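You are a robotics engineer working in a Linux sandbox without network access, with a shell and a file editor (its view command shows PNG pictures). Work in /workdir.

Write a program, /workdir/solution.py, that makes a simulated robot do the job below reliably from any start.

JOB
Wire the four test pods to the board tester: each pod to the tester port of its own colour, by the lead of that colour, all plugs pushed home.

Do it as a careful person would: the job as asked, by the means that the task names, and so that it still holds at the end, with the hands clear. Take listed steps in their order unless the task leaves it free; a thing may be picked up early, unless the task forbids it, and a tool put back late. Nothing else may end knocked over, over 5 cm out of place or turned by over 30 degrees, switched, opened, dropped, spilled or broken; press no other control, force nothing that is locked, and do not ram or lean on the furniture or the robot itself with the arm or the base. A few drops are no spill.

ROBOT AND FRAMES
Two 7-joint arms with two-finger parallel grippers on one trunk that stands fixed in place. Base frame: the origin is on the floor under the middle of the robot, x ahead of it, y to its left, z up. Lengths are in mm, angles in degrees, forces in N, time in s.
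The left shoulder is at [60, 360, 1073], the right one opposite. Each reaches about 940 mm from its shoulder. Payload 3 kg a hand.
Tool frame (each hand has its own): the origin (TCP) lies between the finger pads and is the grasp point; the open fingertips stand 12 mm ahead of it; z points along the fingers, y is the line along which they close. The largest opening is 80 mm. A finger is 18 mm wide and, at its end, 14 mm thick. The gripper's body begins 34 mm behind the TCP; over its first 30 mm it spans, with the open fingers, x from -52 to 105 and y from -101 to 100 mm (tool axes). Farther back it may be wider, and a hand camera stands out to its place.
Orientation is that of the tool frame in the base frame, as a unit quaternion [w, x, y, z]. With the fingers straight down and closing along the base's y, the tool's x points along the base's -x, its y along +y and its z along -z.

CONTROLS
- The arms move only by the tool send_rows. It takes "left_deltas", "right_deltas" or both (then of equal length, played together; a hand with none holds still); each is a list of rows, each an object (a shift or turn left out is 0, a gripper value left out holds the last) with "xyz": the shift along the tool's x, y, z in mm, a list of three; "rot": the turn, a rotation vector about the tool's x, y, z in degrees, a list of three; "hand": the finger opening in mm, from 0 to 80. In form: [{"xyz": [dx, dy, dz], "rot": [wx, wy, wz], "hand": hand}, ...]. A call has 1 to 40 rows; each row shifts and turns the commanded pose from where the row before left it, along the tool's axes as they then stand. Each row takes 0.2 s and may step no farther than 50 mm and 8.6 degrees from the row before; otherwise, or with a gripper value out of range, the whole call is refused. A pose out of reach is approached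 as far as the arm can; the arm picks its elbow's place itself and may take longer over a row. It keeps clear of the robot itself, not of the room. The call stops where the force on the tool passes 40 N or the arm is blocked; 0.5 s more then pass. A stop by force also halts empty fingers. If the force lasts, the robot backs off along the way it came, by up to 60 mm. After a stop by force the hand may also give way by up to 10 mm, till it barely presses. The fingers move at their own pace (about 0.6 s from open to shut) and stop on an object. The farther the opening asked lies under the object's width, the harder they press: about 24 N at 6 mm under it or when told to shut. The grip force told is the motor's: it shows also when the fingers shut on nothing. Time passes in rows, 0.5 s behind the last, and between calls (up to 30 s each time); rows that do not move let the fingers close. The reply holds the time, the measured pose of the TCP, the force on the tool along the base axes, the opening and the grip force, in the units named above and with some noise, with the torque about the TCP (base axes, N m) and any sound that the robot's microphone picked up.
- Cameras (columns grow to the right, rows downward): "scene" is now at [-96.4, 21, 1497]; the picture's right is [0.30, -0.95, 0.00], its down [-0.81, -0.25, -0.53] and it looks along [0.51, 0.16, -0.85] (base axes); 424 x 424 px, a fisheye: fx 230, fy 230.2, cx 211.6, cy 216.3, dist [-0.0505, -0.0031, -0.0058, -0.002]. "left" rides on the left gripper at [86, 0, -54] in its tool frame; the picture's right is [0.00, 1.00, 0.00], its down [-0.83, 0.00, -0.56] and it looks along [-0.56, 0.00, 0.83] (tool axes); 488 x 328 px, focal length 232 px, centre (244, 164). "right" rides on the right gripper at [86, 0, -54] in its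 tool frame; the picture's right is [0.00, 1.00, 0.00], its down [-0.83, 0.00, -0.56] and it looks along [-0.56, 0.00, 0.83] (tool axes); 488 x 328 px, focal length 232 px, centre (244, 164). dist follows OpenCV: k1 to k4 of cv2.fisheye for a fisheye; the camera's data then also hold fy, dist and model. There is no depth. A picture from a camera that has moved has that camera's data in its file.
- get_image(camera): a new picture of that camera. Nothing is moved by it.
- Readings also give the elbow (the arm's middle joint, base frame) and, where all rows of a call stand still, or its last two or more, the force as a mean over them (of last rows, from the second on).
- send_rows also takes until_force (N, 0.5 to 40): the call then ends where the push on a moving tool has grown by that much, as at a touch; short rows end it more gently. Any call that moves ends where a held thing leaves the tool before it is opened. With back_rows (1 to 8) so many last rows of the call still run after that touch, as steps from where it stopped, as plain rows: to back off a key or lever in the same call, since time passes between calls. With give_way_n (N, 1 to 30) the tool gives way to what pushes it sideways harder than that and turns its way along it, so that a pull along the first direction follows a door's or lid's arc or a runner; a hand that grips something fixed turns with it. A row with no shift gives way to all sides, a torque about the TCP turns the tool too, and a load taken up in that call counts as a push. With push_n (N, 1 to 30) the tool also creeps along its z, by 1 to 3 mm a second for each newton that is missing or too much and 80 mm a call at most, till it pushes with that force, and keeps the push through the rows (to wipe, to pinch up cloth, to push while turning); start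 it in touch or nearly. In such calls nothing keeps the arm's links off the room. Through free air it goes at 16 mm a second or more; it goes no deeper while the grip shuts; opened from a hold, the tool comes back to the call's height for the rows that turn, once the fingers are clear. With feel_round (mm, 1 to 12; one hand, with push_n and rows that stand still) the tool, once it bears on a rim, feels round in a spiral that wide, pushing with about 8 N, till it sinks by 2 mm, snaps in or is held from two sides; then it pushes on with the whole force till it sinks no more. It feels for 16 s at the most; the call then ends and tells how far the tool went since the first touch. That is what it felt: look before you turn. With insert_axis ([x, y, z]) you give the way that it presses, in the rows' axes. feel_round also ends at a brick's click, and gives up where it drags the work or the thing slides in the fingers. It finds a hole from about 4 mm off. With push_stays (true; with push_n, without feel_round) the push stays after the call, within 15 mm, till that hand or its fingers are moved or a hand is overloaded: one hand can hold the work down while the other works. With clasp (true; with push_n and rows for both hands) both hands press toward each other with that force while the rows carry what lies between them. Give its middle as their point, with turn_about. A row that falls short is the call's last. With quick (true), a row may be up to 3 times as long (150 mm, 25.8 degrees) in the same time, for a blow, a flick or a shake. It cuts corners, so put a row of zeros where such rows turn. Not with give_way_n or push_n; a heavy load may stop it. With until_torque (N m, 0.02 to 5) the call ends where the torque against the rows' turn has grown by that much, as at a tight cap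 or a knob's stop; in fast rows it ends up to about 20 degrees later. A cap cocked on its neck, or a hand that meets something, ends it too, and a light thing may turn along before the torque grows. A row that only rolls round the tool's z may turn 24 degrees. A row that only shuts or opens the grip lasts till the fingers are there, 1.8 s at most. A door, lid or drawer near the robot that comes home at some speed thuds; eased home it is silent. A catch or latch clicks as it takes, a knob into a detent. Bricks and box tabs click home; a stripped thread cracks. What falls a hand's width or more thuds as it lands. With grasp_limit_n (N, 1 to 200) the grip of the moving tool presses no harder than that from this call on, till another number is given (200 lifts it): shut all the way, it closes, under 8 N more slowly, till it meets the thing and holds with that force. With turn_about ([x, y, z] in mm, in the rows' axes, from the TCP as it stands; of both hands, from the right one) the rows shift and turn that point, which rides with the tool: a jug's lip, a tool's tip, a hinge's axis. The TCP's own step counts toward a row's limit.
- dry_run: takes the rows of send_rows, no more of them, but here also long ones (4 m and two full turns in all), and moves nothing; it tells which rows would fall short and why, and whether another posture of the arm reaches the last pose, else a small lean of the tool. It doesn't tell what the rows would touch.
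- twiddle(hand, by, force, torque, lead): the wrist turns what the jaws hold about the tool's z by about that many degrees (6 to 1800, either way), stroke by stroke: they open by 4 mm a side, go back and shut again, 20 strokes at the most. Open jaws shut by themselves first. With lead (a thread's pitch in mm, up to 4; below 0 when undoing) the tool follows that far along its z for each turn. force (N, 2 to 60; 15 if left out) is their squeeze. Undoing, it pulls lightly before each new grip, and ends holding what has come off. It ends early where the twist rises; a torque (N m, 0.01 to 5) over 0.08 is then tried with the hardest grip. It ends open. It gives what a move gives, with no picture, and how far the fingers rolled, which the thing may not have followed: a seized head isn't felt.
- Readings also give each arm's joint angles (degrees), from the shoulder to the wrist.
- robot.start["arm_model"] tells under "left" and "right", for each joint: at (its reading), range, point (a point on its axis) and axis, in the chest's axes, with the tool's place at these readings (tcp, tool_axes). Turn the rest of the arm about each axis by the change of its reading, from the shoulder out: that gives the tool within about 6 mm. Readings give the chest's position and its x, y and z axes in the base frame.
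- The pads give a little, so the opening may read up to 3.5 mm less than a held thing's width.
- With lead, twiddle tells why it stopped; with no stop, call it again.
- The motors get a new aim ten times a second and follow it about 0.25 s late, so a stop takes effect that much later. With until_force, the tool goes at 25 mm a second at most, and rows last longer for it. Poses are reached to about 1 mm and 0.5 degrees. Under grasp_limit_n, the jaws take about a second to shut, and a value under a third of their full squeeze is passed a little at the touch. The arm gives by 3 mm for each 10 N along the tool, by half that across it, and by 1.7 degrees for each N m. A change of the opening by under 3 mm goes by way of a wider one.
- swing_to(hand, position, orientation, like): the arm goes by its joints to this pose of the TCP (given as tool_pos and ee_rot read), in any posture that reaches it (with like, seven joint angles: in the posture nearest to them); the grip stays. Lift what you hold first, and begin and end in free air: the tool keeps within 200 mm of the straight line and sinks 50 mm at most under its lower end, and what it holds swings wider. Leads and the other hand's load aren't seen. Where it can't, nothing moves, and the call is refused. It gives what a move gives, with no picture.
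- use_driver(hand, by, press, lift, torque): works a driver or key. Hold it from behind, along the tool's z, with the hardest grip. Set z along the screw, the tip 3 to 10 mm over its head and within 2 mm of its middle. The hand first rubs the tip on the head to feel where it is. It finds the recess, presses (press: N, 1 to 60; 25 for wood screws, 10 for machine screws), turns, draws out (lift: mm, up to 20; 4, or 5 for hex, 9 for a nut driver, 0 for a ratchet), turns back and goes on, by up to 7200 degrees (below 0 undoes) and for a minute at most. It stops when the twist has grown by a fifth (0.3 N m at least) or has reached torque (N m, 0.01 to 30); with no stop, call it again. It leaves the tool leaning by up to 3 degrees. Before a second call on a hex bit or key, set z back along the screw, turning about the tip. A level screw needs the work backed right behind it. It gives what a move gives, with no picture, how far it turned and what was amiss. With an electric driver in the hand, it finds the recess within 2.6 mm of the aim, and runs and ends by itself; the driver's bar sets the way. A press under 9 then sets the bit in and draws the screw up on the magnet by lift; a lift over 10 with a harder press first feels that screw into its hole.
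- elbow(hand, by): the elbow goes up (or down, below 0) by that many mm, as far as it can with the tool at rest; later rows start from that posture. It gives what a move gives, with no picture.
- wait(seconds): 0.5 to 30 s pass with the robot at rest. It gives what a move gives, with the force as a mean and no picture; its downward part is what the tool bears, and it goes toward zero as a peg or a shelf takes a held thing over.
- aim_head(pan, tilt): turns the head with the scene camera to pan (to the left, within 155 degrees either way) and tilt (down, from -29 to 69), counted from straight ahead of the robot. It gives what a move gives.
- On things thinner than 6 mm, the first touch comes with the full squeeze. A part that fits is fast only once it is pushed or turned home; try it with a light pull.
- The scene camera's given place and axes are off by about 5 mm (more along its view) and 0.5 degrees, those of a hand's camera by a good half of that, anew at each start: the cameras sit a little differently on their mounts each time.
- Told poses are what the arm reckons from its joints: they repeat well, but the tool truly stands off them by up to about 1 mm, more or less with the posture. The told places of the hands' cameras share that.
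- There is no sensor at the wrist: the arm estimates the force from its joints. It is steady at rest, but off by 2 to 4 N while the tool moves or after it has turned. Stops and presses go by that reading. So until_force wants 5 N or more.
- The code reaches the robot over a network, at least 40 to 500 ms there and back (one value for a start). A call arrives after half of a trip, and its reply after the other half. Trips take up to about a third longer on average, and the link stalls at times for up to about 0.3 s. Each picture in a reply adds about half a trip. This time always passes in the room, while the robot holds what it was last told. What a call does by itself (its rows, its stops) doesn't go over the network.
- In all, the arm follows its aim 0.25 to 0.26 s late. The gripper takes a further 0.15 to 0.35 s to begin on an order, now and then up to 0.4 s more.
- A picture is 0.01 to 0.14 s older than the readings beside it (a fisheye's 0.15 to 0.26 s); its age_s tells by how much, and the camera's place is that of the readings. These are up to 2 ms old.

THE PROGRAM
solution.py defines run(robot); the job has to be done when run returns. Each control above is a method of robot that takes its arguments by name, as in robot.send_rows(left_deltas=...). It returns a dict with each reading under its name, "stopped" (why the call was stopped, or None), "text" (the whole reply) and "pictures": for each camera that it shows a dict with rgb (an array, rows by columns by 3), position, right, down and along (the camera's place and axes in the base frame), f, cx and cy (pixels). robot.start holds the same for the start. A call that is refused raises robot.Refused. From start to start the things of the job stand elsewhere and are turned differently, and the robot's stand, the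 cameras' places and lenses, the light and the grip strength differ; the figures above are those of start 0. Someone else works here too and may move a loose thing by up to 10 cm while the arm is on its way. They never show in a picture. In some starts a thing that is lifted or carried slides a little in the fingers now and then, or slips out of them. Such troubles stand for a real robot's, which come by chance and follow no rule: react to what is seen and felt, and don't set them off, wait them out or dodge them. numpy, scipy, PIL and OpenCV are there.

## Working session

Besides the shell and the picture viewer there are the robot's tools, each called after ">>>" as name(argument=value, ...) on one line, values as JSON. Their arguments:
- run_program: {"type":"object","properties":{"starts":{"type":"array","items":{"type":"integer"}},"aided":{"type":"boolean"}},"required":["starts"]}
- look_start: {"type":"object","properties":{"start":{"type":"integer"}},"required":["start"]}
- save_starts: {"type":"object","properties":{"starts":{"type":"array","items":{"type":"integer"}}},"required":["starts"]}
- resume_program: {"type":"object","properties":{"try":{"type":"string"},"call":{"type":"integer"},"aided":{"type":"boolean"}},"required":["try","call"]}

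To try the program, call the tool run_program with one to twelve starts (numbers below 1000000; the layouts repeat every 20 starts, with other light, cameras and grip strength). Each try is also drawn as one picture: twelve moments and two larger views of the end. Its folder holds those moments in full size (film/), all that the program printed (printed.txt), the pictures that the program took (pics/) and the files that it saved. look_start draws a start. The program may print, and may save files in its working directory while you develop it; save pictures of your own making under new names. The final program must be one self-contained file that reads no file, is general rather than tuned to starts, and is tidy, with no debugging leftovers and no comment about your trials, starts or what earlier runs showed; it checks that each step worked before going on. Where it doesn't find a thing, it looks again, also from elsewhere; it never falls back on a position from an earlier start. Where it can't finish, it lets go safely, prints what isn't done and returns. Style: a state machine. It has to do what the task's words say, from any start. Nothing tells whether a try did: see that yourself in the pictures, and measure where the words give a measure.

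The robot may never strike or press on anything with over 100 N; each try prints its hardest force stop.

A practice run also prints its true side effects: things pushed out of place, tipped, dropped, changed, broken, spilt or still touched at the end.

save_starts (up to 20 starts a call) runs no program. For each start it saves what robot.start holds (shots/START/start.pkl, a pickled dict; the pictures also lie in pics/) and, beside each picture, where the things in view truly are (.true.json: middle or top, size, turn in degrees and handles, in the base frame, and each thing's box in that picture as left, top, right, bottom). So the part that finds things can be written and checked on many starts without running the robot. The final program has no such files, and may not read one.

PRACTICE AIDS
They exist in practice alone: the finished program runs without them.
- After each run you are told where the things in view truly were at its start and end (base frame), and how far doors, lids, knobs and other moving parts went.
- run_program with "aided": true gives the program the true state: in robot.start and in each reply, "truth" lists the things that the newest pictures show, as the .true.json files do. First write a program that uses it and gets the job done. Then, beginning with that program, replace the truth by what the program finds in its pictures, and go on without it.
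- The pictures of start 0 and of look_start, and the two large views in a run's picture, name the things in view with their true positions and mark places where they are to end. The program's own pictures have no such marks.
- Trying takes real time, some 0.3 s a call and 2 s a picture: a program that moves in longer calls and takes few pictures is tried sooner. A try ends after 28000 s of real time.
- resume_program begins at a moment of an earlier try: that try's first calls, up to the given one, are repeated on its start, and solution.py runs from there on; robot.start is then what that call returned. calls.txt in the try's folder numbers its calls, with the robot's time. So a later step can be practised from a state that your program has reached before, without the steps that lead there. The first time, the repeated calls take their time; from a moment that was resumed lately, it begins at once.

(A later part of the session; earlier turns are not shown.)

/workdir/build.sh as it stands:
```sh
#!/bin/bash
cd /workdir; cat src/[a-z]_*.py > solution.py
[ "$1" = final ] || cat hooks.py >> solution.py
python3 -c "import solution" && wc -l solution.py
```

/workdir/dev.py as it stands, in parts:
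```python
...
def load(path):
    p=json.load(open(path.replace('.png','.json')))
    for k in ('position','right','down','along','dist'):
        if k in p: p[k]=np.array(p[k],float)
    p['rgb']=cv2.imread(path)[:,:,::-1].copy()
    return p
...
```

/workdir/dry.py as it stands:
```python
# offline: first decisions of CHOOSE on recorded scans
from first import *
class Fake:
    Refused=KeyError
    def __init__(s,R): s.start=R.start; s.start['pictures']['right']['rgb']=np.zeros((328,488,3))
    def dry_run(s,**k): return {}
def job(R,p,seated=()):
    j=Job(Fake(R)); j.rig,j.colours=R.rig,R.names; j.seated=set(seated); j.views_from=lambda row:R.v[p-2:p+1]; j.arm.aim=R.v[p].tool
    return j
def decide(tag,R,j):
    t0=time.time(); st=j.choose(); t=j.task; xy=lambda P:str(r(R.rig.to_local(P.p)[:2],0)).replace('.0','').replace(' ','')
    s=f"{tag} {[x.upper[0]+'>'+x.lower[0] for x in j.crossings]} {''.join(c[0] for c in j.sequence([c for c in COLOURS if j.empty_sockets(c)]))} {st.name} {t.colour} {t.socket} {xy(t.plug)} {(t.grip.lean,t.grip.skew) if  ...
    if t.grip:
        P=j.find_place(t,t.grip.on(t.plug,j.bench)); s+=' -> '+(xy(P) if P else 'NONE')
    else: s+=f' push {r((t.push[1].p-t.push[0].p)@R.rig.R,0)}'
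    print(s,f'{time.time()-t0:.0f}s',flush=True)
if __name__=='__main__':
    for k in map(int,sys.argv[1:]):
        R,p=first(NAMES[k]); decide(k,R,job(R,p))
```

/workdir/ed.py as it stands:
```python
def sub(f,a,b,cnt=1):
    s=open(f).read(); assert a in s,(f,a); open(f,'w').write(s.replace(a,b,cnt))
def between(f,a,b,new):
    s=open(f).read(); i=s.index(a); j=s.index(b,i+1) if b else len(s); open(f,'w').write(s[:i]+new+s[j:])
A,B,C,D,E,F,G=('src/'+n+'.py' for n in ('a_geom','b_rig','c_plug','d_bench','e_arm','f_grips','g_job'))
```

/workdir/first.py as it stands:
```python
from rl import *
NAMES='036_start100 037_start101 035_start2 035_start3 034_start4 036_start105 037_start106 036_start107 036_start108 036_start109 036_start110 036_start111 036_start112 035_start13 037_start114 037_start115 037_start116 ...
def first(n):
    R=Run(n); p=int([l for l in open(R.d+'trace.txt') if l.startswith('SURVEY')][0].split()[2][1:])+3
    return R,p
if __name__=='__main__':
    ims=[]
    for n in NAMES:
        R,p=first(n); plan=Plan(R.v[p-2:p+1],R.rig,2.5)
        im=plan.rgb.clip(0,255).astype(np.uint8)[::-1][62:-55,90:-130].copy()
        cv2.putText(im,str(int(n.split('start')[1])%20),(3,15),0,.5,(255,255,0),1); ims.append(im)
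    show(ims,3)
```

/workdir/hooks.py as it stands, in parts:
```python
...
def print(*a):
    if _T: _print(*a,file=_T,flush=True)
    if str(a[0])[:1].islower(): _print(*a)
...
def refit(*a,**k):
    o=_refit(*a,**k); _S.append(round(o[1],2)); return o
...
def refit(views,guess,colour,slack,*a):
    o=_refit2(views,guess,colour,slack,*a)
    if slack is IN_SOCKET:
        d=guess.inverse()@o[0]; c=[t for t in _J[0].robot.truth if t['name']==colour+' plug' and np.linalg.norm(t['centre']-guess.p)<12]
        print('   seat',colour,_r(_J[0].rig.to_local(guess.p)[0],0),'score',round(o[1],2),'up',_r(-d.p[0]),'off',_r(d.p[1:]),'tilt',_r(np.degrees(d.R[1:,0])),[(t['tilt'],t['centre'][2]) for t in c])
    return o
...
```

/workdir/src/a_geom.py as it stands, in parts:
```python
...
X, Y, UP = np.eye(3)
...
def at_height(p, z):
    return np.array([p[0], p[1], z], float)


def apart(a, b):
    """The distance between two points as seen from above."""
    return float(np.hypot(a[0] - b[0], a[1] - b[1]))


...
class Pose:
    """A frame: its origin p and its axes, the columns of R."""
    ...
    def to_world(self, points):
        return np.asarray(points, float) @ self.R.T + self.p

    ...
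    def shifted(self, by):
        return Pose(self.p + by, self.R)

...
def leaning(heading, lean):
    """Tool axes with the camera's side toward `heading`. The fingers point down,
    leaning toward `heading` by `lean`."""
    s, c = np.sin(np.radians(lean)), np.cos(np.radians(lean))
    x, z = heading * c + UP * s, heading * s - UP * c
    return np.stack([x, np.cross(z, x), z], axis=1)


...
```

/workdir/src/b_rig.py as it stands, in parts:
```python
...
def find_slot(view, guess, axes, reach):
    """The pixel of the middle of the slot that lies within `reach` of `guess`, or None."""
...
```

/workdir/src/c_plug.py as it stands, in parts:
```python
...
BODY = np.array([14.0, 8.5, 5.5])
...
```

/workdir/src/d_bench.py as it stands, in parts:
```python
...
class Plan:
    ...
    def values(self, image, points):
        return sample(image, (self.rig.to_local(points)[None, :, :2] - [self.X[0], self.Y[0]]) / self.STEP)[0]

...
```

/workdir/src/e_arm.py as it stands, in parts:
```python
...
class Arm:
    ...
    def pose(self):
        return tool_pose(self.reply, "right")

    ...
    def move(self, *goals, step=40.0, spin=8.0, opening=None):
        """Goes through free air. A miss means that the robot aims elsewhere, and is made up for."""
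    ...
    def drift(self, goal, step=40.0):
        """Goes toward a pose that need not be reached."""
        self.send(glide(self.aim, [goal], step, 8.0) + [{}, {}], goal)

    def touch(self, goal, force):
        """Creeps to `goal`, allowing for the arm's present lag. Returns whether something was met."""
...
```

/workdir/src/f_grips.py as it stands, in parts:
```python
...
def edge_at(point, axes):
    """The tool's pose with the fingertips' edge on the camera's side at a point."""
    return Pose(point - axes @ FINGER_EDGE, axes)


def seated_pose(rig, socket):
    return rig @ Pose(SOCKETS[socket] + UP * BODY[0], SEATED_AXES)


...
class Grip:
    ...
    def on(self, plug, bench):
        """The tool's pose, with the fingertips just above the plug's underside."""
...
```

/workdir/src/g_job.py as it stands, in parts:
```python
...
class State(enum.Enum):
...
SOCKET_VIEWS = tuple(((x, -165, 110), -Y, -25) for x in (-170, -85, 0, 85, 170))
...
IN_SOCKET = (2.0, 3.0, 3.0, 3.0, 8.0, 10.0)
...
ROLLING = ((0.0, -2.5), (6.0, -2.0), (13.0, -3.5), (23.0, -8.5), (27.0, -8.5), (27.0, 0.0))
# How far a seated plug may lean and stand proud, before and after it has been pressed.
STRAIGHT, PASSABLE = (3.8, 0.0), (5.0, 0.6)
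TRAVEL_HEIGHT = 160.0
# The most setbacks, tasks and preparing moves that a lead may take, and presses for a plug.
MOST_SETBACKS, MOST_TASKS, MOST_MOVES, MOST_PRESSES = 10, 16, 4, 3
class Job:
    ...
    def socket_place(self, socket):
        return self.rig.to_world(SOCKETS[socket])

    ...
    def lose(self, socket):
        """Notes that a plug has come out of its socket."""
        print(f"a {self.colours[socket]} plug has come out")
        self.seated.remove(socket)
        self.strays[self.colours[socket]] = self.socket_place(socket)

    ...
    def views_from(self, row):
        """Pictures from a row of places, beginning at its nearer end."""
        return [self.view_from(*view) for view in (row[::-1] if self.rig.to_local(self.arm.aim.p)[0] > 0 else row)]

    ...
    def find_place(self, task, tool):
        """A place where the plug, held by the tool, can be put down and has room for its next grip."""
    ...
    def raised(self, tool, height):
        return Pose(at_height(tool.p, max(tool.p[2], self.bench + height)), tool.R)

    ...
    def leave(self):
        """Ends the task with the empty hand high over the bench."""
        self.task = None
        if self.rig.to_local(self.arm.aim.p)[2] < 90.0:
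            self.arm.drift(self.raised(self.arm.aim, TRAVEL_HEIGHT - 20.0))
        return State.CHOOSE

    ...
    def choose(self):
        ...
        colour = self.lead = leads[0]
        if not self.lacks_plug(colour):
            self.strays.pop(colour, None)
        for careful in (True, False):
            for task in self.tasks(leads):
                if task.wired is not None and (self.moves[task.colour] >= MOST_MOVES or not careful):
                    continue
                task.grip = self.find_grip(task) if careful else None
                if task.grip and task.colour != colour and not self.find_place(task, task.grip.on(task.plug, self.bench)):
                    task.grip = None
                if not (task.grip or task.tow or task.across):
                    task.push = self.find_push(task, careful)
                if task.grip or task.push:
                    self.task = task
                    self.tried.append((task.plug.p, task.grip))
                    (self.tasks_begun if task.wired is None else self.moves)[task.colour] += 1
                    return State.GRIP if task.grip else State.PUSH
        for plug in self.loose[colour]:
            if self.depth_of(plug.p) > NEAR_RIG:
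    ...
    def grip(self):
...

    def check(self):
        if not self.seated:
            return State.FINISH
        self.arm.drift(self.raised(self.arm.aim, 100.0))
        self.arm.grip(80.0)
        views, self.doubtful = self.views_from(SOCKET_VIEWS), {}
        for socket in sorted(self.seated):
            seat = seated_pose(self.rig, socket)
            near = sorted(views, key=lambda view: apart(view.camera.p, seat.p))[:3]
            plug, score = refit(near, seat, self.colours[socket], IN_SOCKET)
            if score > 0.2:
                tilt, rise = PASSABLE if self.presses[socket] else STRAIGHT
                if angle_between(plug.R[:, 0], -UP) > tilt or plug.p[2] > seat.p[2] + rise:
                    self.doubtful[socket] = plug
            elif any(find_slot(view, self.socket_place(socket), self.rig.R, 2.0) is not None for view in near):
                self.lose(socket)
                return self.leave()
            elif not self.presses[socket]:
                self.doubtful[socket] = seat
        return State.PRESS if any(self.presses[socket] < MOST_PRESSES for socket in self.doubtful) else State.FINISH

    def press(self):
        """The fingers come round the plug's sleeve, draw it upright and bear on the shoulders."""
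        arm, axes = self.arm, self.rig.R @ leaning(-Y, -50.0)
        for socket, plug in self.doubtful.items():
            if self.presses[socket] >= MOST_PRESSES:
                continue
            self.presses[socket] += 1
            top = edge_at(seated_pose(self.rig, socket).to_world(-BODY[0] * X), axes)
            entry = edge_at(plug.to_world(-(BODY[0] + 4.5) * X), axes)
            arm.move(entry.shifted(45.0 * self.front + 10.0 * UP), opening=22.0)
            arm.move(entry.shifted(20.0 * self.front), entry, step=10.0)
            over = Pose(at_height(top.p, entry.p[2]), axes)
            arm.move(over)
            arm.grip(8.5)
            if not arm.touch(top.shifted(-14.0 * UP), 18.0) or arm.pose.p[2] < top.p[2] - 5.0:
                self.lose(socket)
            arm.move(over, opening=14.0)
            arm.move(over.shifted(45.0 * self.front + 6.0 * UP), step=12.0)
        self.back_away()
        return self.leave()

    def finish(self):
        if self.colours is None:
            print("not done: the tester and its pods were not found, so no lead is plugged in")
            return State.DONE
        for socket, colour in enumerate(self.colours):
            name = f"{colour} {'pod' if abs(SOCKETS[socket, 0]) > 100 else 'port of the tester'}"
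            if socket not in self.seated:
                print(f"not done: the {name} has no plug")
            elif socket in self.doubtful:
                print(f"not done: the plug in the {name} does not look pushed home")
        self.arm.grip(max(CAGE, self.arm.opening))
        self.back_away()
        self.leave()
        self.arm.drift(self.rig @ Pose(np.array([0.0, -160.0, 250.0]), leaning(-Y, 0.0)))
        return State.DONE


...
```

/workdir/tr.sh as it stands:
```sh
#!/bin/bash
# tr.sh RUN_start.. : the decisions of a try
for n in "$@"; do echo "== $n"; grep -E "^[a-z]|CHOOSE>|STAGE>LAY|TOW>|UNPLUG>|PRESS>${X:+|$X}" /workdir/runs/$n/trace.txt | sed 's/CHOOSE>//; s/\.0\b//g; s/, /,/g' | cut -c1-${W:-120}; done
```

>>> run_program(starts=[127,139,120,121,122,124,126,137], aided=true)

```text
start 127: the program ran to its end; ended at 722 s after 447 calls; force stops 0; side effects: none; picture: runs/045_start127/film.png
truly, at the start (base frame, mm): white lead middle [484.0, -97.0, 763.0]; white plug middle [359.0, 18.0, 765.0], turned -133.0 degrees; white plug middle [610.0, -212.0, 765.0], turned -133.0 degrees; red lead middle [587.0, -90.0, 763.0]; red plug middle [702.0, -215.0, 765.0], turned -135.0 degrees; yellow lead middle [481.0, 0.0, 763.0]; yellow plug middle [347.0, 106.0, 765.0], turned -128.0 degrees; yellow plug middle [614.0, -105.0, 766.0], turned -130.0 degrees; blue lead middle [512.0, 26.0, 763.0]; blue plug middle [378.0, 131.0, 765.0], turned -128.0 degrees; blue plug middle [645.0, -80.0, 765.0], turned -128.0 degrees; hand brush middle [686.0, 234.0, 799.0], turned 143.0 degrees; scorched mouse shell middle [905.0, -85.0, 774.0], turned 107.0 degrees
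truly, at the end (base frame, mm): white lead middle [673.0, 7.0, 870.0]; white plug middle [605.0, 52.0, 803.0], turned -45.0 degrees; white plug middle [722.0, -77.0, 797.0], turned 135.0 degrees; red lead middle [522.0, 156.0, 873.0]; red plug middle [453.0, 192.0, 797.0], turned -45.0 degrees; red plug middle [582.0, 76.0, 803.0], turned 135.0 degrees; yellow lead middle [569.0, 118.0, 867.0]; yellow plug middle [494.0, 151.0, 796.0], turned -45.0 degrees; yellow plug middle [628.0, 29.0, 803.0], turned 136.0 degrees; blue lead middle [639.0, 44.0, 876.0]; blue plug middle [560.0, 97.0, 803.0], turned -45.0 degrees; blue plug middle [681.0, -36.0, 796.0], turned 135.0 degrees; hand brush middle [686.0, 234.0, 799.0], turned 143.0 degrees

start 139: the program ran to its end; ended at 606 s after 370 calls; force stops 0; side effects: none; picture: runs/045_start139/film.png
truly, at the start (base frame, mm): white lead middle [495.0, -103.0, 763.0]; white plug middle [620.0, -218.0, 765.0], turned -132.0 degrees; red lead middle [465.0, 23.0, 763.0]; red plug middle [569.0, -113.0, 765.0], turned -143.0 degrees; yellow lead middle [559.0, -29.0, 763.0]; yellow plug middle [675.0, -154.0, 765.0], turned -134.0 degrees; blue lead middle [548.0, 29.0, 763.0]; blue plug middle [669.0, -92.0, 765.0], turned -135.0 degrees; hand brush middle [686.0, 234.0, 799.0], turned 143.0 degrees; scorched mouse shell middle [905.0, -85.0, 774.0], turned 107.0 degrees
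truly, at the end (base frame, mm): white lead middle [684.0, 4.0, 876.0]; white plug middle [605.0, 53.0, 803.0], turned -45.0 degrees; white plug middle [722.0, -77.0, 797.0], turned 135.0 degrees; red lead middle [526.0, 157.0, 874.0]; red plug middle [454.0, 192.0, 797.0], turned -45.0 degrees; red plug middle [583.0, 74.0, 803.0], turned 135.0 degrees; yellow lead middle [573.0, 116.0, 871.0]; yellow plug middle [494.0, 151.0, 797.0], turned -46.0 degrees; yellow plug middle [628.0, 30.0, 803.0], turned 135.0 degrees; blue lead middle [642.0, 50.0, 872.0]; blue plug middle [559.0, 98.0, 803.0], turned -47.0 degrees; blue plug middle [682.0, -36.0, 797.0], turned 135.0 degrees; hand brush middle [686.0, 234.0, 799.0], turned 143.0 degrees
carry: a move ended early: stopped in row 24 (right hand): the held thing left the tool; the commanded pose is now the measured one

start 120: the program ran to its end; ended at 539 s after 352 calls; force stops 0; side effects: none; picture: runs/045_start120/film.png
truly, at the start (base frame, mm): white lead middle [390.0, 85.0, 763.0]; white plug middle [508.0, -38.0, 765.0], turned -136.0 degrees; red lead middle [434.0, 125.0, 763.0]; red plug middle [326.0, 257.0, 765.0], turned -141.0 degrees; red plug middle [541.0, -8.0, 765.0], turned -141.0 degrees; yellow lead middle [573.0, 58.0, 763.0]; yellow plug middle [445.0, 171.0, 766.0], turned -132.0 degrees; yellow plug middle [701.0, -55.0, 765.0], turned -132.0 degrees; blue lead middle [482.0, 147.0, 763.0]; blue plug middle [368.0, 274.0, 765.0], turned -138.0 degrees; blue plug middle [592.0, 17.0, 765.0], turned -143.0 degrees; hand brush middle [650.0, 340.0, 799.0], turned 143.0 degrees
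truly, at the end (base frame, mm): white lead middle [649.0, 113.0, 871.0]; white plug middle [570.0, 158.0, 803.0], turned -45.0 degrees; white plug middle [687.0, 29.0, 797.0], turned 135.0 degrees; red lead middle [492.0, 262.0, 875.0]; red plug middle [418.0, 297.0, 797.0], turned -45.0 degrees; red plug middle [547.0, 181.0, 802.0], turned 135.0 degrees; yellow lead middle [539.0, 223.0, 870.0]; yellow plug middle [459.0, 257.0, 797.0], turned -44.0 degrees; yellow plug middle [593.0, 136.0, 803.0], turned 135.0 degrees; blue lead middle [605.0, 154.0, 869.0]; blue plug middle [524.0, 204.0, 803.0], turned -46.0 degrees; blue plug middle [646.0, 70.0, 797.0], turned 135.0 degrees; hand brush middle [650.0, 340.0, 799.0], turned 143.0 degrees
press: a move ended early: right hand out of reach, approached as far as the arm can
press: a move ended early: right hand out of reach, approached as far as the arm can

start 121: the program ran to its end; ended at 522 s after 341 calls; force stops 0; side effects: none; picture: runs/045_start121/film.png
truly, at the start (base frame, mm): white lead middle [558.0, -59.0, 763.0]; white plug middle [693.0, -164.0, 765.0], turned -128.0 degrees; red lead middle [500.0, 24.0, 763.0]; red plug middle [389.0, 154.0, 765.0], turned -140.0 degrees; red plug middle [611.0, -106.0, 769.0], turned -142.0 degrees; yellow lead middle [582.0, 14.0, 763.0]; yellow plug middle [711.0, -97.0, 765.0], turned -131.0 degrees; blue lead middle [500.0, 122.0, 763.0]; blue plug middle [373.0, 236.0, 765.0], turned -132.0 degrees; blue plug middle [627.0, 8.0, 765.0], turned -132.0 degrees; hand brush middle [686.0, 304.0, 799.0], turned 143.0 degrees; scorched mouse shell middle [905.0, -14.0, 774.0], turned 107.0 degrees
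truly, at the end (base frame, mm): white lead middle [671.0, 56.0, 835.0]; white plug middle [605.0, 123.0, 803.0], turned -45.0 degrees; white plug middle [722.0, -6.0, 797.0], turned 136.0 degrees; red lead middle [524.0, 223.0, 878.0]; red plug middle [453.0, 262.0, 797.0], turned -45.0 degrees; red plug middle [583.0, 146.0, 802.0], turned 134.0 degrees; yellow lead middle [568.0, 184.0, 872.0]; yellow plug middle [494.0, 221.0, 797.0], turned -45.0 degrees; yellow plug middle [627.0, 100.0, 803.0], turned 136.0 degrees; blue lead middle [637.0, 120.0, 874.0]; blue plug middle [559.0, 169.0, 803.0], turned -46.0 degrees; blue plug middle [681.0, 35.0, 797.0], turned 135.0 degrees; hand brush middle [686.0, 304.0, 799.0], turned 143.0 degrees

start 122: the program ran to its end; ended at 887 s after 460 calls; force stops 0; side effects: none; picture: runs/045_start122/film.png
truly, at the start (base frame, mm): white lead middle [591.0, -129.0, 763.0]; white plug middle [735.0, -219.0, 765.0], turned -118.0 degrees; red lead middle [534.0, -77.0, 764.0]; red plug middle [647.0, -203.0, 765.0], turned -138.0 degrees; yellow lead middle [546.0, -36.0, 763.0]; yellow plug middle [665.0, -157.0, 765.0], turned -133.0 degrees; blue lead middle [573.0, -9.0, 763.0]; blue plug middle [687.0, -135.0, 765.0], turned -138.0 degrees; hand brush middle [721.0, 198.0, 799.0], turned 143.0 degrees
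truly, at the end (base frame, mm): white lead middle [715.0, -34.0, 879.0]; white plug middle [641.0, 17.0, 802.0], turned -45.0 degrees; white plug middle [758.0, -113.0, 797.0], turned 135.0 degrees; red lead middle [560.0, 115.0, 879.0]; red plug middle [489.0, 156.0, 797.0], turned -45.0 degrees; red plug middle [618.0, 40.0, 802.0], turned 135.0 degrees; yellow lead middle [604.0, 78.0, 873.0]; yellow plug middle [529.0, 115.0, 797.0], turned -45.0 degrees; yellow plug middle [663.0, -6.0, 802.0], turned 135.0 degrees; blue lead middle [675.0, 12.0, 874.0]; blue plug middle [596.0, 62.0, 803.0], turned -46.0 degrees; blue plug middle [716.0, -71.0, 796.0], turned 135.0 degrees; hand brush middle [721.0, 198.0, 799.0], turned 143.0 degrees
not done: the plug in the red pod does not look pushed home
not done: the plug in the white pod does not look pushed home

start 124: the program ran to its end; ended at 624 s after 387 calls; force stops 0; side effects: none; picture: runs/045_start124/film.png
truly, at the start (base frame, mm): white lead middle [486.0, -27.0, 763.0]; white plug middle [366.0, 95.0, 765.0], turned -136.0 degrees; white plug middle [605.0, -149.0, 765.0], turned -136.0 degrees; red lead middle [486.0, 27.0, 763.0]; red plug middle [363.0, 145.0, 765.0], turned -134.0 degrees; red plug middle [609.0, -91.0, 765.0], turned -134.0 degrees; yellow lead middle [612.0, -1.0, 763.0]; yellow plug middle [486.0, 114.0, 765.0], turned -132.0 degrees; yellow plug middle [739.0, -116.0, 765.0], turned -132.0 degrees; blue lead middle [509.0, 120.0, 763.0]; blue plug middle [388.0, 240.0, 765.0], turned -135.0 degrees; blue plug middle [629.0, -1.0, 765.0], turned -135.0 degrees; hand brush middle [686.0, 304.0, 799.0], turned 143.0 degrees; scorched mouse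 shell middle [905.0, -14.0, 774.0], turned 107.0 degrees
truly, at the end (base frame, mm): white lead middle [690.0, 60.0, 869.0]; white plug middle [605.0, 123.0, 803.0], turned -46.0 degrees; white plug middle [722.0, -6.0, 796.0], turned 135.0 degrees; red lead middle [530.0, 230.0, 871.0]; red plug middle [453.0, 262.0, 797.0], turned -45.0 degrees; red plug middle [583.0, 146.0, 803.0], turned 135.0 degrees; yellow lead middle [578.0, 188.0, 868.0]; yellow plug middle [494.0, 221.0, 797.0], turned -46.0 degrees; yellow plug middle [628.0, 101.0, 803.0], turned 134.0 degrees; blue lead middle [646.0, 125.0, 868.0]; blue plug middle [561.0, 169.0, 803.0], turned -44.0 degrees; blue plug middle [681.0, 35.0, 797.0], turned 135.0 degrees; hand brush middle [686.0, 304.0, 799.0], turned 143.0 degrees

start 126: the program ran to its end; ended at 554 s after 365 calls; force stops 0; side effects: none; picture: runs/045_start126/film.png
truly, at the start (base frame, mm): white lead middle [421.0, -35.0, 763.0]; white plug middle [544.0, -153.0, 765.0], turned -134.0 degrees; red lead middle [430.0, 28.0, 763.0]; red plug middle [555.0, -87.0, 765.0], turned -133.0 degrees; yellow lead middle [511.0, 2.0, 763.0]; yellow plug middle [637.0, -113.0, 765.0], turned -132.0 degrees; blue lead middle [472.0, 101.0, 763.0]; blue plug middle [591.0, -21.0, 765.0], turned -136.0 degrees; hand brush middle [650.0, 269.0, 799.0], turned 143.0 degrees; scorched mouse shell middle [870.0, -50.0, 774.0], turned 107.0 degrees
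truly, at the end (base frame, mm): white lead middle [643.0, 35.0, 880.0]; white plug middle [570.0, 88.0, 803.0], turned -46.0 degrees; white plug middle [686.0, -42.0, 797.0], turned 135.0 degrees; red lead middle [489.0, 194.0, 876.0]; red plug middle [418.0, 227.0, 797.0], turned -46.0 degrees; red plug middle [546.0, 111.0, 804.0], turned 135.0 degrees; yellow lead middle [537.0, 149.0, 872.0]; yellow plug middle [459.0, 186.0, 797.0], turned -45.0 degrees; yellow plug middle [592.0, 65.0, 802.0], turned 136.0 degrees; blue lead middle [605.0, 80.0, 874.0]; blue plug middle [524.0, 134.0, 803.0], turned -46.0 degrees; blue plug middle [645.0, -1.0, 797.0], turned 135.0 degrees; hand brush middle [650.0, 269.0, 799.0], turned 143.0 degrees
grip: the fingers met something on the way down
grip: the fingers met something on the way down

start 137: the program ran to its end; ended at 500 s after 331 calls; force stops 0; side effects: none; picture: runs/045_start137/film.png
truly, at the start (base frame, mm): white lead middle [434.0, 25.0, 763.0]; white plug middle [314.0, 146.0, 765.0], turned -135.0 degrees; white plug middle [554.0, -96.0, 765.0], turned -135.0 degrees; red lead middle [515.0, 14.0, 763.0]; red plug middle [389.0, 130.0, 765.0], turned -133.0 degrees; red plug middle [640.0, -101.0, 765.0], turned -133.0 degrees; yellow lead middle [531.0, 60.0, 763.0]; yellow plug middle [410.0, 181.0, 765.0], turned -135.0 degrees; yellow plug middle [652.0, -60.0, 765.0], turned -135.0 degrees; blue lead middle [538.0, 109.0, 763.0]; blue plug middle [419.0, 230.0, 765.0], turned -135.0 degrees; blue plug middle [658.0, -13.0, 765.0], turned -135.0 degrees; hand brush middle [686.0, 304.0, 799.0], turned 143.0 degrees; scorched mouse shell middle [905.0, -14.0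, 774.0], turned 107.0 degrees
truly, at the end (base frame, mm): white lead middle [678.0, 71.0, 880.0]; white plug middle [605.0, 123.0, 803.0], turned -45.0 degrees; white plug middle [722.0, -6.0, 796.0], turned 135.0 degrees; red lead middle [528.0, 227.0, 875.0]; red plug middle [453.0, 262.0, 796.0], turned -45.0 degrees; red plug middle [583.0, 146.0, 802.0], turned 135.0 degrees; yellow lead middle [570.0, 187.0, 870.0]; yellow plug middle [494.0, 221.0, 796.0], turned -45.0 degrees; yellow plug middle [628.0, 100.0, 803.0], turned 135.0 degrees; blue lead middle [639.0, 121.0, 874.0]; blue plug middle [561.0, 169.0, 803.0], turned -45.0 degrees; blue plug middle [681.0, 35.0, 796.0], turned 135.0 degrees; hand brush middle [686.0, 304.0, 799.0], turned 143.0 degrees
```

```bash
cd /workdir && cp -r src bak/src_045; for s in 120 122 126; do echo == $s; awk '/CHOOSE>CHECK/{f=1} f' runs/045_start$s/trace.txt | grep -E "seat|^[a-z]|#.*\[" | sed 's/\.0\b//g; s/, /,/g; s/stopped in row//' | awk '/seat/{ if ($6+0>-0.25 || $0~/tilt \[-?[3-9]/ || $0 ~ /,-?[3-9][.0-9]*\] \[/) print; next} {print}' | cut -c1-130 | head -34; done; grep -c PRESS\> runs/045*/trace.txt
```

```text
== 120
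   seat red -190 score 0.57 up -0.5 off [-0.1,0.2] tilt [-0.7,-2.4] [(1,797)]
   seat yellow -132 score 0.5 up -0.6 off [-0.2,-0.4] tilt [-0.9,-1.6] [(0,797)]
   seat blue -48 score 0.56 up -0.7 off [-0.3,-0.1] tilt [0.1,0.7] [(1,803)]
   seat red -16 score 0.53 up 0.1 off [-1.2,-0.5] tilt [3.2,0.7] [(3,804)]
   seat white 16 score 0.58 up -0.8 off [-0.3,-0.6] tilt [-0.3,-1.3] [(0,803)]
   seat yellow 48 score 0.53 up 0.1 off [1.2,-0.2] tilt [-3.8,1] [(3,804)]
   seat blue 132 score 0.59 up -0.3 off [0.3,-0.1] tilt [-0.1,-2.6] [(1,797)]
   seat white 190 score 0.65 up -0.3 off [-0.1,0.5] tilt [0.2,-1.7] []
   #307 ['until_force'] at [-15.6,6.9,70.4] off [0.9,2,13.1] F [0,-1,2] w 8.3   6 TOUCH
   #309 [] at [-15.4,-31.6,80.3] off [0.6,8,-1.1] F [2,1,0] w 14.3  right hand out of reach,approached as far as the arm can
press: a move ended early: right hand out of reach,approached as far as the arm can
   #312 [] at [-15.2,-35.4,81.2] off [0.3,4.6,-2.1] F [1,1,0] w 20.3  right hand out of reach,approached as far as the arm can
   #313 [] at [-15.1,-38.7,82.9] off [0.1,56.7,-12.1] F [2,2,0] w 20.3  right hand out of reach,approached as far as the arm can
   seat red -190 score 0.57 up -0.4 off [0.2,0.4] tilt [-0.4,-1.9] []
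   seat yellow -132 score 0.5 up -0.6 off [0,-0.3] tilt [-0.5,-1.3] [(0,797)]
   seat blue -48 score 0.56 up -0.6 off [-0.2,-0.2] tilt [-0.7,1.3] [(1,803)]
   seat red -16 score 0.57 up -0.8 off [0.1,-0.3] tilt [-0.5,1.9] [(1,802)]
   seat white 16 score 0.57 up -0.6 off [-0.2,0.1] tilt [-0.1,-0.3] [(0,803)]
   seat yellow 48 score 0.48 up 0.4 off [1.1,0] tilt [-3.7,1.2] [(3,804)]
   seat blue 132 score 0.59 up -0.3 off [0.3,0.2] tilt [-0.1,-1.9] [(1,797)]
   seat white 190 score 0.62 up -0.2 off [-0.1,0.7] tilt [-0.8,-0.8] [(0,797)]
   #331 ['until_force'] at [48.1,6.6,70.3] off [-0.1,1.1,13.4] F [-2,-1,3] w 8.5   6 TOUCH
   #333 [] at [48.1,-29.7,79.9] off [0.1,9.9,-1.7] F [-3,0,-1] w 14.5  right hand out of reach,approached as far as the arm can
press: a move ended early: right hand out of reach,approached as far as the arm can
   #336 [] at [48.7,-33.9,83.5] off [0.6,6.1,0.6] F [-2,1,-0] w 20.5  right hand out of reach,approached as far as the arm can
   #337 [] at [48.3,-37.4,84.8] off [-0.4,56.5,-10.2] F [-3,2,0] w 20.5  right hand out of reach,approached as far as the arm can
   seat red -190 score 0.54 up -0.4 off [0.3,0.6] tilt [-0.7,-2.2] [(1,797)]
   seat yellow -132 score 0.5 up -0.5 off [0,-0] tilt [-0.7,-1.3] [(0,797)]
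   seat blue -48 score 0.56 up -0.6 off [-0.3,0.2] tilt [-0.5,0.7] [(1,803)]
   seat red -16 score 0.58 up -0.8 off [-0.1,0] tilt [-0.6,0.7] [(1,802)]
   seat white 16 score 0.58 up -0.6 off [-0.4,0.1] tilt [-0.3,-0.9] [(0,803)]
   seat yellow 48 score 0.52 up -0.9 off [-0.1,-0.9] tilt [-0.3,1.1] [(2,803)]
   seat blue 132 score 0.57 up -0.5 off [0.3,-0.2] tilt [0.2,-1.9] [(1,797)]
   seat white 190 score 0.6 up -0.6 off [0.2,-0.1] tilt [0.1,-1.7] []
== 122
   seat red -190 score 0.41 up -0.5 off [0.5,0.3] tilt [-0.4,-3.8] [(3,797)]
   seat yellow -132 score 0.38 up -0.5 off [0,-0.3] tilt [-1.1,-2.4] [(1,797)]
   seat blue -48 score 0.37 up -0.6 off [0.2,-0.3] tilt [-0.2,-1.3] [(2,803)]
   seat red -16 score 0.34 up -0.4 off [-1.3,-0.4] tilt [2.3,1.9] [(4,804)]
   seat white 16 score 0.34 up -0.9 off [-0.2,-0.2] tilt [-2.1,-1] [(0,802)]
   seat yellow 48 score 0.34 up 0.5 off [1.3,-0.2] tilt [-5.2,-2.9] []
   seat blue 132 score 0.39 up -0.6 off [0,-0] tilt [0.7,-2] [(1,797)]
   seat white 190 score 0.42 up -0.2 off [-0.3,0.7] tilt [-0.5,-2.3] []
   #307 ['until_force'] at [-189.9,-2.5,65.6] off [0.3,1.6,14.6] F [-1,-1,2] w 9.6   5 TOUCH
   #314 ['until_force'] at [48.7,5.9,71.6] off [0.9,0.3,14] F [1,3,1] w 9   5 TOUCH
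   seat red -190 score 0.43 up 0.4 off [0.9,-0.6] tilt [-1.1,-3.1] [(0,796)]
   seat yellow -132 score 0.38 up 0.4 off [0.3,-0.6] tilt [-0.8,-3.2] [(1,797)]
   seat blue -48 score 0.36 up 0.3 off [0.1,-0.3] tilt [-0.4,-1.4] [(2,803)]
   seat red -16 score 0.34 up 0.8 off [-0.7,-0.8] tilt [3.4,0.5] [(4,804)]
   seat white 16 score 0.34 up 0.1 off [0.2,-0.8] tilt [-1.1,-1.5] [(0,802)]
   seat yellow 48 score 0.36 up 0.2 off [0.3,-1.1] tilt [-1.1,-1.9] []
   seat blue 132 score 0.41 up 0.4 off [0.3,-0.6] tilt [1,-2.2] [(1,797)]
   seat white 190 score 0.4 up 0.4 off [0.1,0] tilt [-1,-2.3] []
   #334 ['until_force'] at [-131.7,-2.9,66] off [0.5,0.9,14.1] F [-2,-0,2] w 8.4   5 TOUCH
   #341 ['until_force'] at [-47.4,5.7,71.7] off [1,-0.6,14.2] F [-0,-0,0] w 8.7   5 TOUCH
   #348 ['until_force'] at [-15.4,5.6,71.8] off [0.8,-0.3,14.3] F [-1,2,2] w 9.6   5 TOUCH
   #355 ['until_force'] at [16.8,4.7,71.9] off [1.4,-1.5,14.3] F [-1,1,-1] w 9   5 TOUCH
   #362 ['until_force'] at [132.2,-3.7,66] off [0.6,-1.8,14.7] F [0,-2,1] w 8.1   5 TOUCH
   #369 ['until_force'] at [190.5,-4.4,66.1] off [1.1,-1.7,14.5] F [0,2,3] w 8.4   5 TOUCH
   seat red -190 score 0.43 up 0.4 off [0.5,-1.1] tilt [-1.2,-2.9] [(0,796)]
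   seat yellow -132 score 0.37 up 0.3 off [-0.1,-1.6] tilt [-1.5,-2] [(0,797)]
   seat blue -48 score 0.39 up 0.2 off [0.5,-1.4] tilt [-0.4,-0.2] [(0,803)]
   seat red -16 score 0.4 up 0.1 off [0.3,-1.5] tilt [-1.2,-1.4] [(0,802)]
   seat white 16 score 0.33 up 0.2 off [0.1,-0.8] tilt [-1.9,-0.5] [(0,802)]
   seat yellow 48 score 0.35 up 0.5 off [0.3,-1] tilt [-1.4,-2.4] []
   seat blue 132 score 0.4 up 0.6 off [0.3,-1] tilt [0.6,-2.4] [(0,797)]
   seat white 190 score 0.44 up 0.8 off [0,-0.2] tilt [-0.9,-2.1] []
   #389 ['until_force'] at [132.9,-4.3,66.1] off [2.2,-2.3,14.5] F [-0,-1,2] w 9.3   5 TOUCH
   #396 ['until_force'] at [190.9,-4.1,66] off [1.9,-1.6,14.6] F [-1,2,-1] w 9   6 TOUCH
== 126
   seat red -190 score 0.49 up -0.1 off [0.4,0.7] tilt [-1,-3] [(1,797)]
   seat yellow -132 score 0.47 up -0.3 off [0.2,0.2] tilt [-0.7,-1.6] [(0,797)]
   seat blue -48 score 0.42 up -0.4 off [-0.6,-0.1] tilt [0.4,0.9] [(2,803)]
   seat red -16 score 0.44 up -0.2 off [-1.1,-0.3] tilt [3.2,1.4] [(4,804)]
   seat white 16 score 0.48 up -0.5 off [0.1,-0.2] tilt [-0.2,-0.3] [(0,803)]
   seat yellow 48 score 0.46 up 1 off [2.6,0.2] tilt [-7.8,-3.8] []
   seat blue 132 score 0.48 up -0.6 off [0.4,-0] tilt [0.2,-3] [(2,797)]
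   seat white 190 score 0.53 up -0.2 off [0.3,0.4] tilt [-0.7,-0.4] []
   #348 ['until_force'] at [48.2,6.1,70.4] off [1.4,0.6,13.5] F [1,-1,2] w 9.3   5 TOUCH
   seat red -190 score 0.49 up -0.5 off [0.1,0.2] tilt [-0.9,-2.9] [(1,797)]
   seat yellow -132 score 0.47 up -0.7 off [0.1,-0.3] tilt [-1.1,-2] [(0,797)]
   seat blue -48 score 0.44 up -0.6 off [-0.5,-0.4] tilt [1,0.8] [(2,803)]
   seat red -16 score 0.46 up -0.1 off [-0.9,-0.4] tilt [2.7,2.1] [(4,804)]
   seat white 16 score 0.45 up -0.6 off [0.3,-0.1] tilt [-0.2,-0] [(0,803)]
   seat yellow 48 score 0.46 up -0.7 off [0.1,0] tilt [-0.8,-0.7] []
   seat blue 132 score 0.48 up -0.3 off [0.4,0.3] tilt [0.3,-2.8] [(2,797)]
   seat white 190 score 0.49 up -0.2 off [0.2,0.5] tilt [-0.5,-2.6] []
runs/045_start120/trace.txt:2
runs/045_start121/trace.txt:1
runs/045_start122/trace.txt:5
runs/045_start124/trace.txt:3
runs/045_start126/trace.txt:1
runs/045_start127/trace.txt:0
runs/045_start137/trace.txt:1
runs/045_start139/trace.txt:1
```

```bash
cd /workdir && cat > t3.py <<'E'
import pickle,numpy as np
st,log=pickle.load(open('runs/045_start120/log.pkl','rb'))
print([j['range'] for j in st['arm_model']['right']['joints']] if isinstance(st['arm_model']['right'],dict) and 'joints' in st['arm_model']['right'] else list(st['arm_model']['right']))
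for i in (290,298,300,302,303,304,307,308,309,313,326,327,331,333):
    n,k,o,p=log[i-1]
    if 'right_joint angles' in o: print(i,o['right_tool_pos'],o['right_joint angles'],o['right_elbow'])
E
python3 t3.py; X="fingers|until" W=140 ./tr.sh 045_start126 | grep -B3 -A3 "fingers met"; ./tr.sh 045_start127 045_start122 045_start139
```

```text
['at', 'range', 'point', 'axis', 'slides', 'tcp', 'tool_axes']
290 [617.0, -40.8, 854.4] [-1.1, 37.4, 29.6, 128.4, -1.8, -20.0, -26.2] [309.0, -324.1, 1281.0]
303 [512.6, 148.5, 845.1] [61.8, 43.0, -15.3, 120.6, -4.9, -32.3, 15.7] [209.0, -129.0, 1249.9]
304 [544.4, 180.8, 835.1] [59.0, 48.5, -13.4, 109.9, -6.0, -27.4, 16.3] [226.2, -121.0, 1223.0]
307 [546.7, 179.9, 830.6] [58.6, 49.6, -13.3, 109.4, -5.7, -28.9, 16.1] [228.0, -120.0, 1216.8]
308 [546.8, 179.9, 834.7] [58.6, 48.9, -13.2, 109.7, -5.8, -28.7, 16.0] [228.0, -121.1, 1219.9]
309 [519.6, 152.6, 840.5] [57.0, 44.2, -9.5, 118.8, -0.8, -33.1, 9.2] [223.0, -134.1, 1243.2]
313 [514.8, 147.3, 843.1] [57.4, 42.8, -9.8, 120.5, -0.7, -32.7, 9.0] [219.9, -135.9, 1250.0]
327 [560.2, 101.0, 845.8] [30.0, 42.8, 14.8, 120.8, 6.2, -32.6, -15.4] [285.9, -205.0, 1250.9]
331 [591.5, 134.7, 830.5] [33.0, 49.5, 12.9, 109.5, 7.2, -29.4, -16.3] [294.9, -185.0, 1217.1]
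333 [565.9, 109.0, 840.1] [36.8, 44.1, 6.3, 118.4, 0.1, -33.2, -5.9] [278.1, -185.8, 1243.1]
   #109 ['until_force'] at [199.6,-127.8,18.7] off [0.7,-0.3,0] F [0,1,1] w 15.9  
GRIP #126 p38 t194 yellow 5 [201.3,-128.5,6.2] [91,-2,1] (50,0) 
   #130 ['until_force'] at [196.1,-127.7,22.4] off [0.8,1,6.1] F [0,-0,1] w 24.9  stopped in row 5 TOUCH
grip: the fingers met something on the way down
GRIP #148 p46 t226 yellow 5 [200,-128.9,5.9] [91,-3,2] (50,0) 
   #152 ['until_force'] at [194.2,-127.8,21.4] off [-0.2,2.3,4.6] F [-1,1,4] w 24.9  stopped in row 5 TOUCH
grip: the fingers met something on the way down
GRIP #170 p54 t258 yellow 5 [199.1,-129.6,6.1] [91,-2,1] (30,0) 
   #174 ['until_force'] at [195.6,-129.4,18.4] off [-0.3,2,-1.1] F [-0,-0,0] w 24.9  
   #178 ['until_force'] at [185.9,-136.3,19.3] off [0.2,1.2,-0.5] F [-0,0,0] w 16.1  
== 045_start127
GRIP #27 p12 t40 red None [-61.4,-63.3,6.6] [-113,-2,10] (30,0) prep
GRIP #45 p16 t70 red None [43.8,-69.1,8] [-83,-3,12] (30,0) prep
GRIP #63 p20 t99 red None [42.4,-68.9,8] [-84,-3,11] (30,0) prep
GRIP #81 p24 t129 red None [49.5,-60.6,7.4] [-90,-5,2] (30,0) prep
GRIP #98 p28 t159 yellow 5 [140,-102,5.9] [92,-3,4] (30,0) 
PUSH #127 p35 t209 yellow 1 [-192.4,-120.1,4] [-56,-1,-2]  
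GRIP #141 p39 t233 yellow 1 [-155.6,-100.4,5.5] [-37,-2,-2] (30,-30) 
GRIP #158 p43 t260 yellow 1 [-146.5,-126.1,5.3] [-48,-1,-2] (-15,-30) 
GRIP #175 p47 t288 yellow 1 [-130.3,-134.3,5.3] [-44,-1,-1] (30,0) 
GRIP #204 p54 t332 red 0 [49.6,-58,6.9] [-92,-5,0] (30,-15) 
GRIP #221 p58 t361 red 0 [2,-117.5,5.4] [-84,-3,-3] (30,0) 
GRIP #250 p65 t410 red 3 [26.6,-83.2,8.2] [70,-9,0] (-15,-15) 
GRIP #267 p69 t436 red 3 [19.7,-124.4,5.3] [50,-0,1] (30,0) 
GRIP #296 p76 t483 blue None [142.9,-52.2,5.6] [102,-2,1] (15,0) prep
GRIP #313 p80 t509 blue 2 [-182.4,-115.8,4.2] [-73,-2,-2] (30,0) 
GRIP #342 p87 t556 blue 6 [154.1,-71.7,5.4] [55,-1,-1] (15,0) 
GRIP #359 p91 t580 blue 6 [155.2,-118.8,5.1] [42,-1,-1] (30,0) 
GRIP #388 p98 t625 white 4 [-134.5,-189.5,5] [-87,-1,3] (50,0) 
GRIP #411 p105 t668 white 7 [204.8,-167.6,5.6] [35,-0,2] (30,0) 
CHECK #433 p109 t705 
== 045_start122
GRIP #26 p12 t50 blue 2 [-183.5,-49.5,5.5] [-92,1,-4] (30,0) 
GRIP #55 p19 t114 blue 6 [174.8,-62.3,5.8] [59,-3,2] (30,-30) 
GRIP #72 p23 t146 blue 6 [130.9,-172.1,4.9] [28,-2,-1] (30,0) 
GRIP #101 p30 t202 yellow 5 [156.6,-96.2,4.9] [93,-2,4] (30,180) 
GRIP #118 p34 t236 yellow 5 [141.4,-168.3,4.9] [89,-2,2] (50,0) 
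GRIP #141 p41 t287 yellow 1 [-185.4,-83.1,5.1] [-65,-0,-4] (30,0) 
GRIP #170 p48 t346 red 3 [176.4,-141.6,5.1] [87,-2,-1] (30,0) 
GRIP #199 p55 t407 red 0 [-161.7,-122.4,5.4] [-25,-0,-5] (15,0) 
GRIP #216 p59 t437 red 0 [-195.9,-151.8,5.7] [-25,-1,-3] (30,0) 
GRIP #245 p66 t495 white 4 [-80.3,-168.7,6.1] [-80,-1,2] (50,0) 
GRIP #268 p73 t541 white 7 [244.4,-82.3,4.9] [64,-2,5] (30,0) 
CHECK #290 p77 t589 
PRESS>CHOOSE #317 p82 t637 
CHECK #317 p82 t637 
PRESS>CHOOSE #372 p87 t734 
CHECK #372 p87 t734 
PRESS>CHOOSE #399 p92 t782 
CHECK #399 p92 t782 
PRESS>CHOOSE #426 p97 t830 
CHECK #426 p97 t830 
PRESS>CHOOSE #446 p102 t863 
CHECK #446 p102 t863 
not done: the plug in the red pod does not look pushed home
not done: the plug in the white pod does not look pushed home
== 045_start139
GRIP #26 p12 t42 blue None [163,-48.1,4.9] [91,-2,3] (30,0) prep
GRIP #43 p16 t69 blue 2 [-179.3,-47.5,4.2] [-88,-1,-3] (30,0) 
GRIP #72 p23 t120 blue 6 [159.1,-54.9,4.5] [56,-3,1] (30,0) 
GRIP #101 p30 t169 yellow None [-128.5,-59,4.3] [-100,-2,-2] (15,0) prep
GRIP #118 p34 t197 yellow 5 [158.3,-84.4,4.6] [87,-2,3] (-15,0) 
GRIP #135 p38 t225 yellow 5 [151.6,-126.4,4.5] [86,-2,1] (50,0) 
GRIP #158 p45 t267 yellow 1 [-180.2,-60.8,4.1] [-68,-2,-3] (30,0) 
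GRIP #187 p52 t315 red 3 [106.9,-134,3.9] [83,-3,4] (30,0) 
carry: a move ended early: stopped in row 24 (right hand): the held thing left the tool; the commanded pose is now the m
GRIP #209 p57 t350 red 3 [27.3,-114.5,4.2] [8,-2,1] (15,0) 
GRIP #226 p61 t375 red 3 [69.2,-151,4.5] [53,0,-0] (30,0) 
GRIP #255 p68 t423 red 0 [-241.2,-88.1,4.7] [-61,1,-2] (30,0) 
GRIP #284 p75 t470 white 4 [-123.2,-186.8,4.1] [-87,-1,6] (50,0) 
GRIP #307 p82 t511 white 7 [215.4,-161.4,3.6] [37,-0,3] (30,0) 
CHECK #329 p86 t550 
PRESS>CHOOSE #356 p91 t588 
CHECK #356 p91 t588 
```

```bash
cd /workdir && grep -l "not where" runs/*/trace.txt | tr '\n' ' '; cat > p3.py <<'E'
from ed import *
between(G,"# How far a seated plug may lean","TRAVEL_HEIGHT = 160.0",'''# How far a seated plug may lean along the row and across it, and stand prouder than the others,
# before and after it has been pressed.
STRAIGHT, PASSABLE = (2.2, 5.0, 0.6), (4.0, 6.0, 1.0)
''')
between(G,"    def check(self):","    def finish(self):",'''    def check(self):
        if not self.seated:
            return State.FINISH
        self.arm.drift(self.raised(self.arm.aim, 100.0))
        self.arm.grip(80.0)
        views, plugs, faults, self.doubtful = self.views_from(SOCKET_VIEWS), {}, {}, {}
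        for socket in sorted(self.seated):
            seat = seated_pose(self.rig, socket)
            near = sorted(views, key=lambda view: apart(view.camera.p, seat.p))[:3]
            plug, score = refit(near, seat, self.colours[socket], IN_SOCKET)
            if score > 0.2:
                plugs[socket] = plug
                faults[socket] = [*np.degrees(abs(plug.R[:, 0] @ seat.R[:, 1:])), plug.p[2] - seat.p[2]]
            elif any(find_slot(view, self.socket_place(socket), self.rig.R, 2.0) is not None for view in near):
                self.lose(socket)
                return self.leave()
            elif not self.presses[socket]:
                self.doubtful[socket] = seat
        for socket, fault in faults.items():
            usual = np.clip(np.median([other[2] for other in faults.values()]), -1.0, 0.6)
            if any(fault - usual * UP > (PASSABLE if self.presses[socket] else STRAIGHT)):
                self.doubtful[socket] = plugs[socket]
        return State.PRESS if any(self.presses[socket] < MOST_PRESSES for socket in self.doubtful) else State.FINISH

    def press(self):
        """The fingers come round the plug's sleeve, draw it upright and bear on the shoulders."""
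        arm, axes, steeper = self.arm, self.rig.R @ leaning(-Y, -50.0), self.rig.R @ leaning(-Y, -38.0)
        for socket, plug in self.doubtful.items():
            if self.presses[socket] >= MOST_PRESSES:
                continue
            self.presses[socket] += 1
            top = edge_at(seated_pose(self.rig, socket).to_world(-BODY[0] * X), axes)
            entry = edge_at(plug.to_world(-(BODY[0] + 4.5) * X), axes)
            over = Pose(at_height(top.p, entry.p[2]), axes)
            outside = Pose(over.p + 50.0 * self.front + 10.0 * UP, steeper)
            arm.move(outside, opening=22.0)
            arm.move(entry.shifted(18.0 * self.front), entry, step=10.0)
            arm.move(over)
            arm.grip(8.5)
            if not arm.touch(top.shifted(-14.0 * UP), 18.0) or arm.pose.p[2] < top.p[2] - 5.0:
                self.lose(socket)
            arm.move(over, opening=14.0)
            arm.move(over.shifted(18.0 * self.front + 2.0 * UP), outside, step=12.0)
        return self.leave()

''')
sub(G,'''                if task.grip and task.colour != colour and not self.find_place(task, task.grip.on(task.plug, self.bench)):
                    task.grip = None
''','''                if task.grip and task.colour != colour:
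                    place = self.find_place(task, task.grip.on(task.plug, self.bench))
                    task.grip = task.grip if place and apart(place.p, task.plug.p) < 95.0 else None
''')
E
python3 p3.py && ./build.sh && python3 dry.py $(seq 0 19) > dry_after2.txt 2>&1; diff <(sed 's/ [0-9]*s$//' dry_after.txt) <(sed 's/ [0-9]*s$//' dry_after2.txt); grep -v "blue" dry_after2.txt
```

```text
runs/019_start37/trace.txt 1618 solution.py
8c8
< 7 ['r>b', 'y>r'] ybrw GRIP yellow None [134,-96] (30, 0) prep   -> [104,-144]
---
> 7 ['r>b', 'y>r'] ybrw PUSH red None [-62,-63]  prep   push [-17.0, -41.0, 0.0]
17c17
< 16 ['r>w'] bywr GRIP blue 2 [-182,-54] (30, -30)    -> [-148,-168]
---
> 16 ['r>w'] bywr GRIP blue None [160,-55] (30, -30) prep   -> [128,-120]
0 ['y>b'] ybrw GRIP yellow None [-81,-70] (30, 0) prep   -> [-124,-128] 4s
7 ['r>b', 'y>r'] ybrw PUSH red None [-62,-63]  prep   push [-17.0, -41.0, 0.0] 7s
12 [] ybrw GRIP yellow None [-70,-52] (30, 0) prep   -> [-160,-64] 6s
```

```bash
cd /workdir && awk 'length>120 {print FILENAME":"FNR": "$0}' src/*.py; python3 -m pyflakes solution.py 2>&1 | head; python3 - <<'E'
import re,glob
s=''.join(open(f).read() for f in sorted(glob.glob('/workdir/src/*.py')))
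for n in set(re.findall(r'def (\w+)',s))|set(re.findall(r'\b([A-Z][A-Z_]+)\b',s))|set(re.findall(r'self\.(\w+)',s)):
    if len(re.findall(r'\b'+n+r'\b',s))<2: print('once',n)
E
```

```text
src/c_plug.py:145:             parts.append((points[~body.hides(eye, points) & (points[:, 0] > 15) & ((points[:, 0] < 20.5) | (along[0] == 0))], along, out, 2))
src/d_bench.py:28:             free = cv2.resize(cv2.erode(coarse, np.ones((3, 3))), distance.shape[::-1], interpolation=cv2.INTER_NEAREST) > 0
src/d_bench.py:132:         near = sorted((view for view in views if visible(view, place)), key=lambda view: np.linalg.norm(view.camera.p - place))
src/e_arm.py:39:             rows.append({"xyz": delta.p.tolist(), "rot": Rotation.from_matrix(delta.R).as_rotvec(degrees=True).tolist()})
src/f_grips.py:96: PLAIN_GRIPS = [Grip(lean, skew, opening) for opening in (CAGE, NARROW) for skew in (0, 180) for lean in (30, 15, 0, -15)]
src/g_job.py:116:         """The room among the loose leads but those of the colours `beside`, now or once the sockets `wired` are filled."""
src/g_job.py:118:         return Room(self.rig, filled, [plug for colour, plugs in self.loose.items() if colour not in beside for plug in plugs])
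src/g_job.py:150:         self.routes = {colour: self.plan.route(colour, plugs) for colour, plugs in self.loose.items() if len(plugs) == 2}
src/g_job.py:187:             above = [colour for colour in leads if colour not in pile and self.postponed[colour] <= self.postponed[pile[0]]
src/g_job.py:247:             yield Task(colour, plugs[0], (end, LEAD - 70.0, LEAD), sockets[int(plugs[0].R[:, 0] @ self.rig.R[:, 0] > 0)])
src/g_job.py:257:             if self.anchor(task.colour) is None and self.plan.clutter(task.colour, task.plug.to_world(UNDER_FINGERS)) < 0.02:
src/g_job.py:292:             then = [STEEP.on(p, self.bench) for p in (place, sprung)] if task.socket is None else [LOW.on(place, self.bench)]
src/g_job.py:293:             path = [] if task.setting_down else [tool.toward(goal, share).shifted(22.0 * UP) for share in (0.2, 0.4, 0.7)]
src/g_job.py:498:         arm.move(tool.shifted(90.0 * self.front + 60.0 * UP), tool.shifted(35.0 * self.front + 2.0 * UP), opening=SNUG - 1.0)
python3.13: No module named pyflakes
once MORPH_CLOSE
once angle_between
once TM_CCOEFF_NORMED
once carry
once survey
once INTER_LINEAR
once lay_flat
once run
once choose
once INTER_NEAREST
once recover
once check
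once unplug
once __matmul__
once finish
once stage
once release
```

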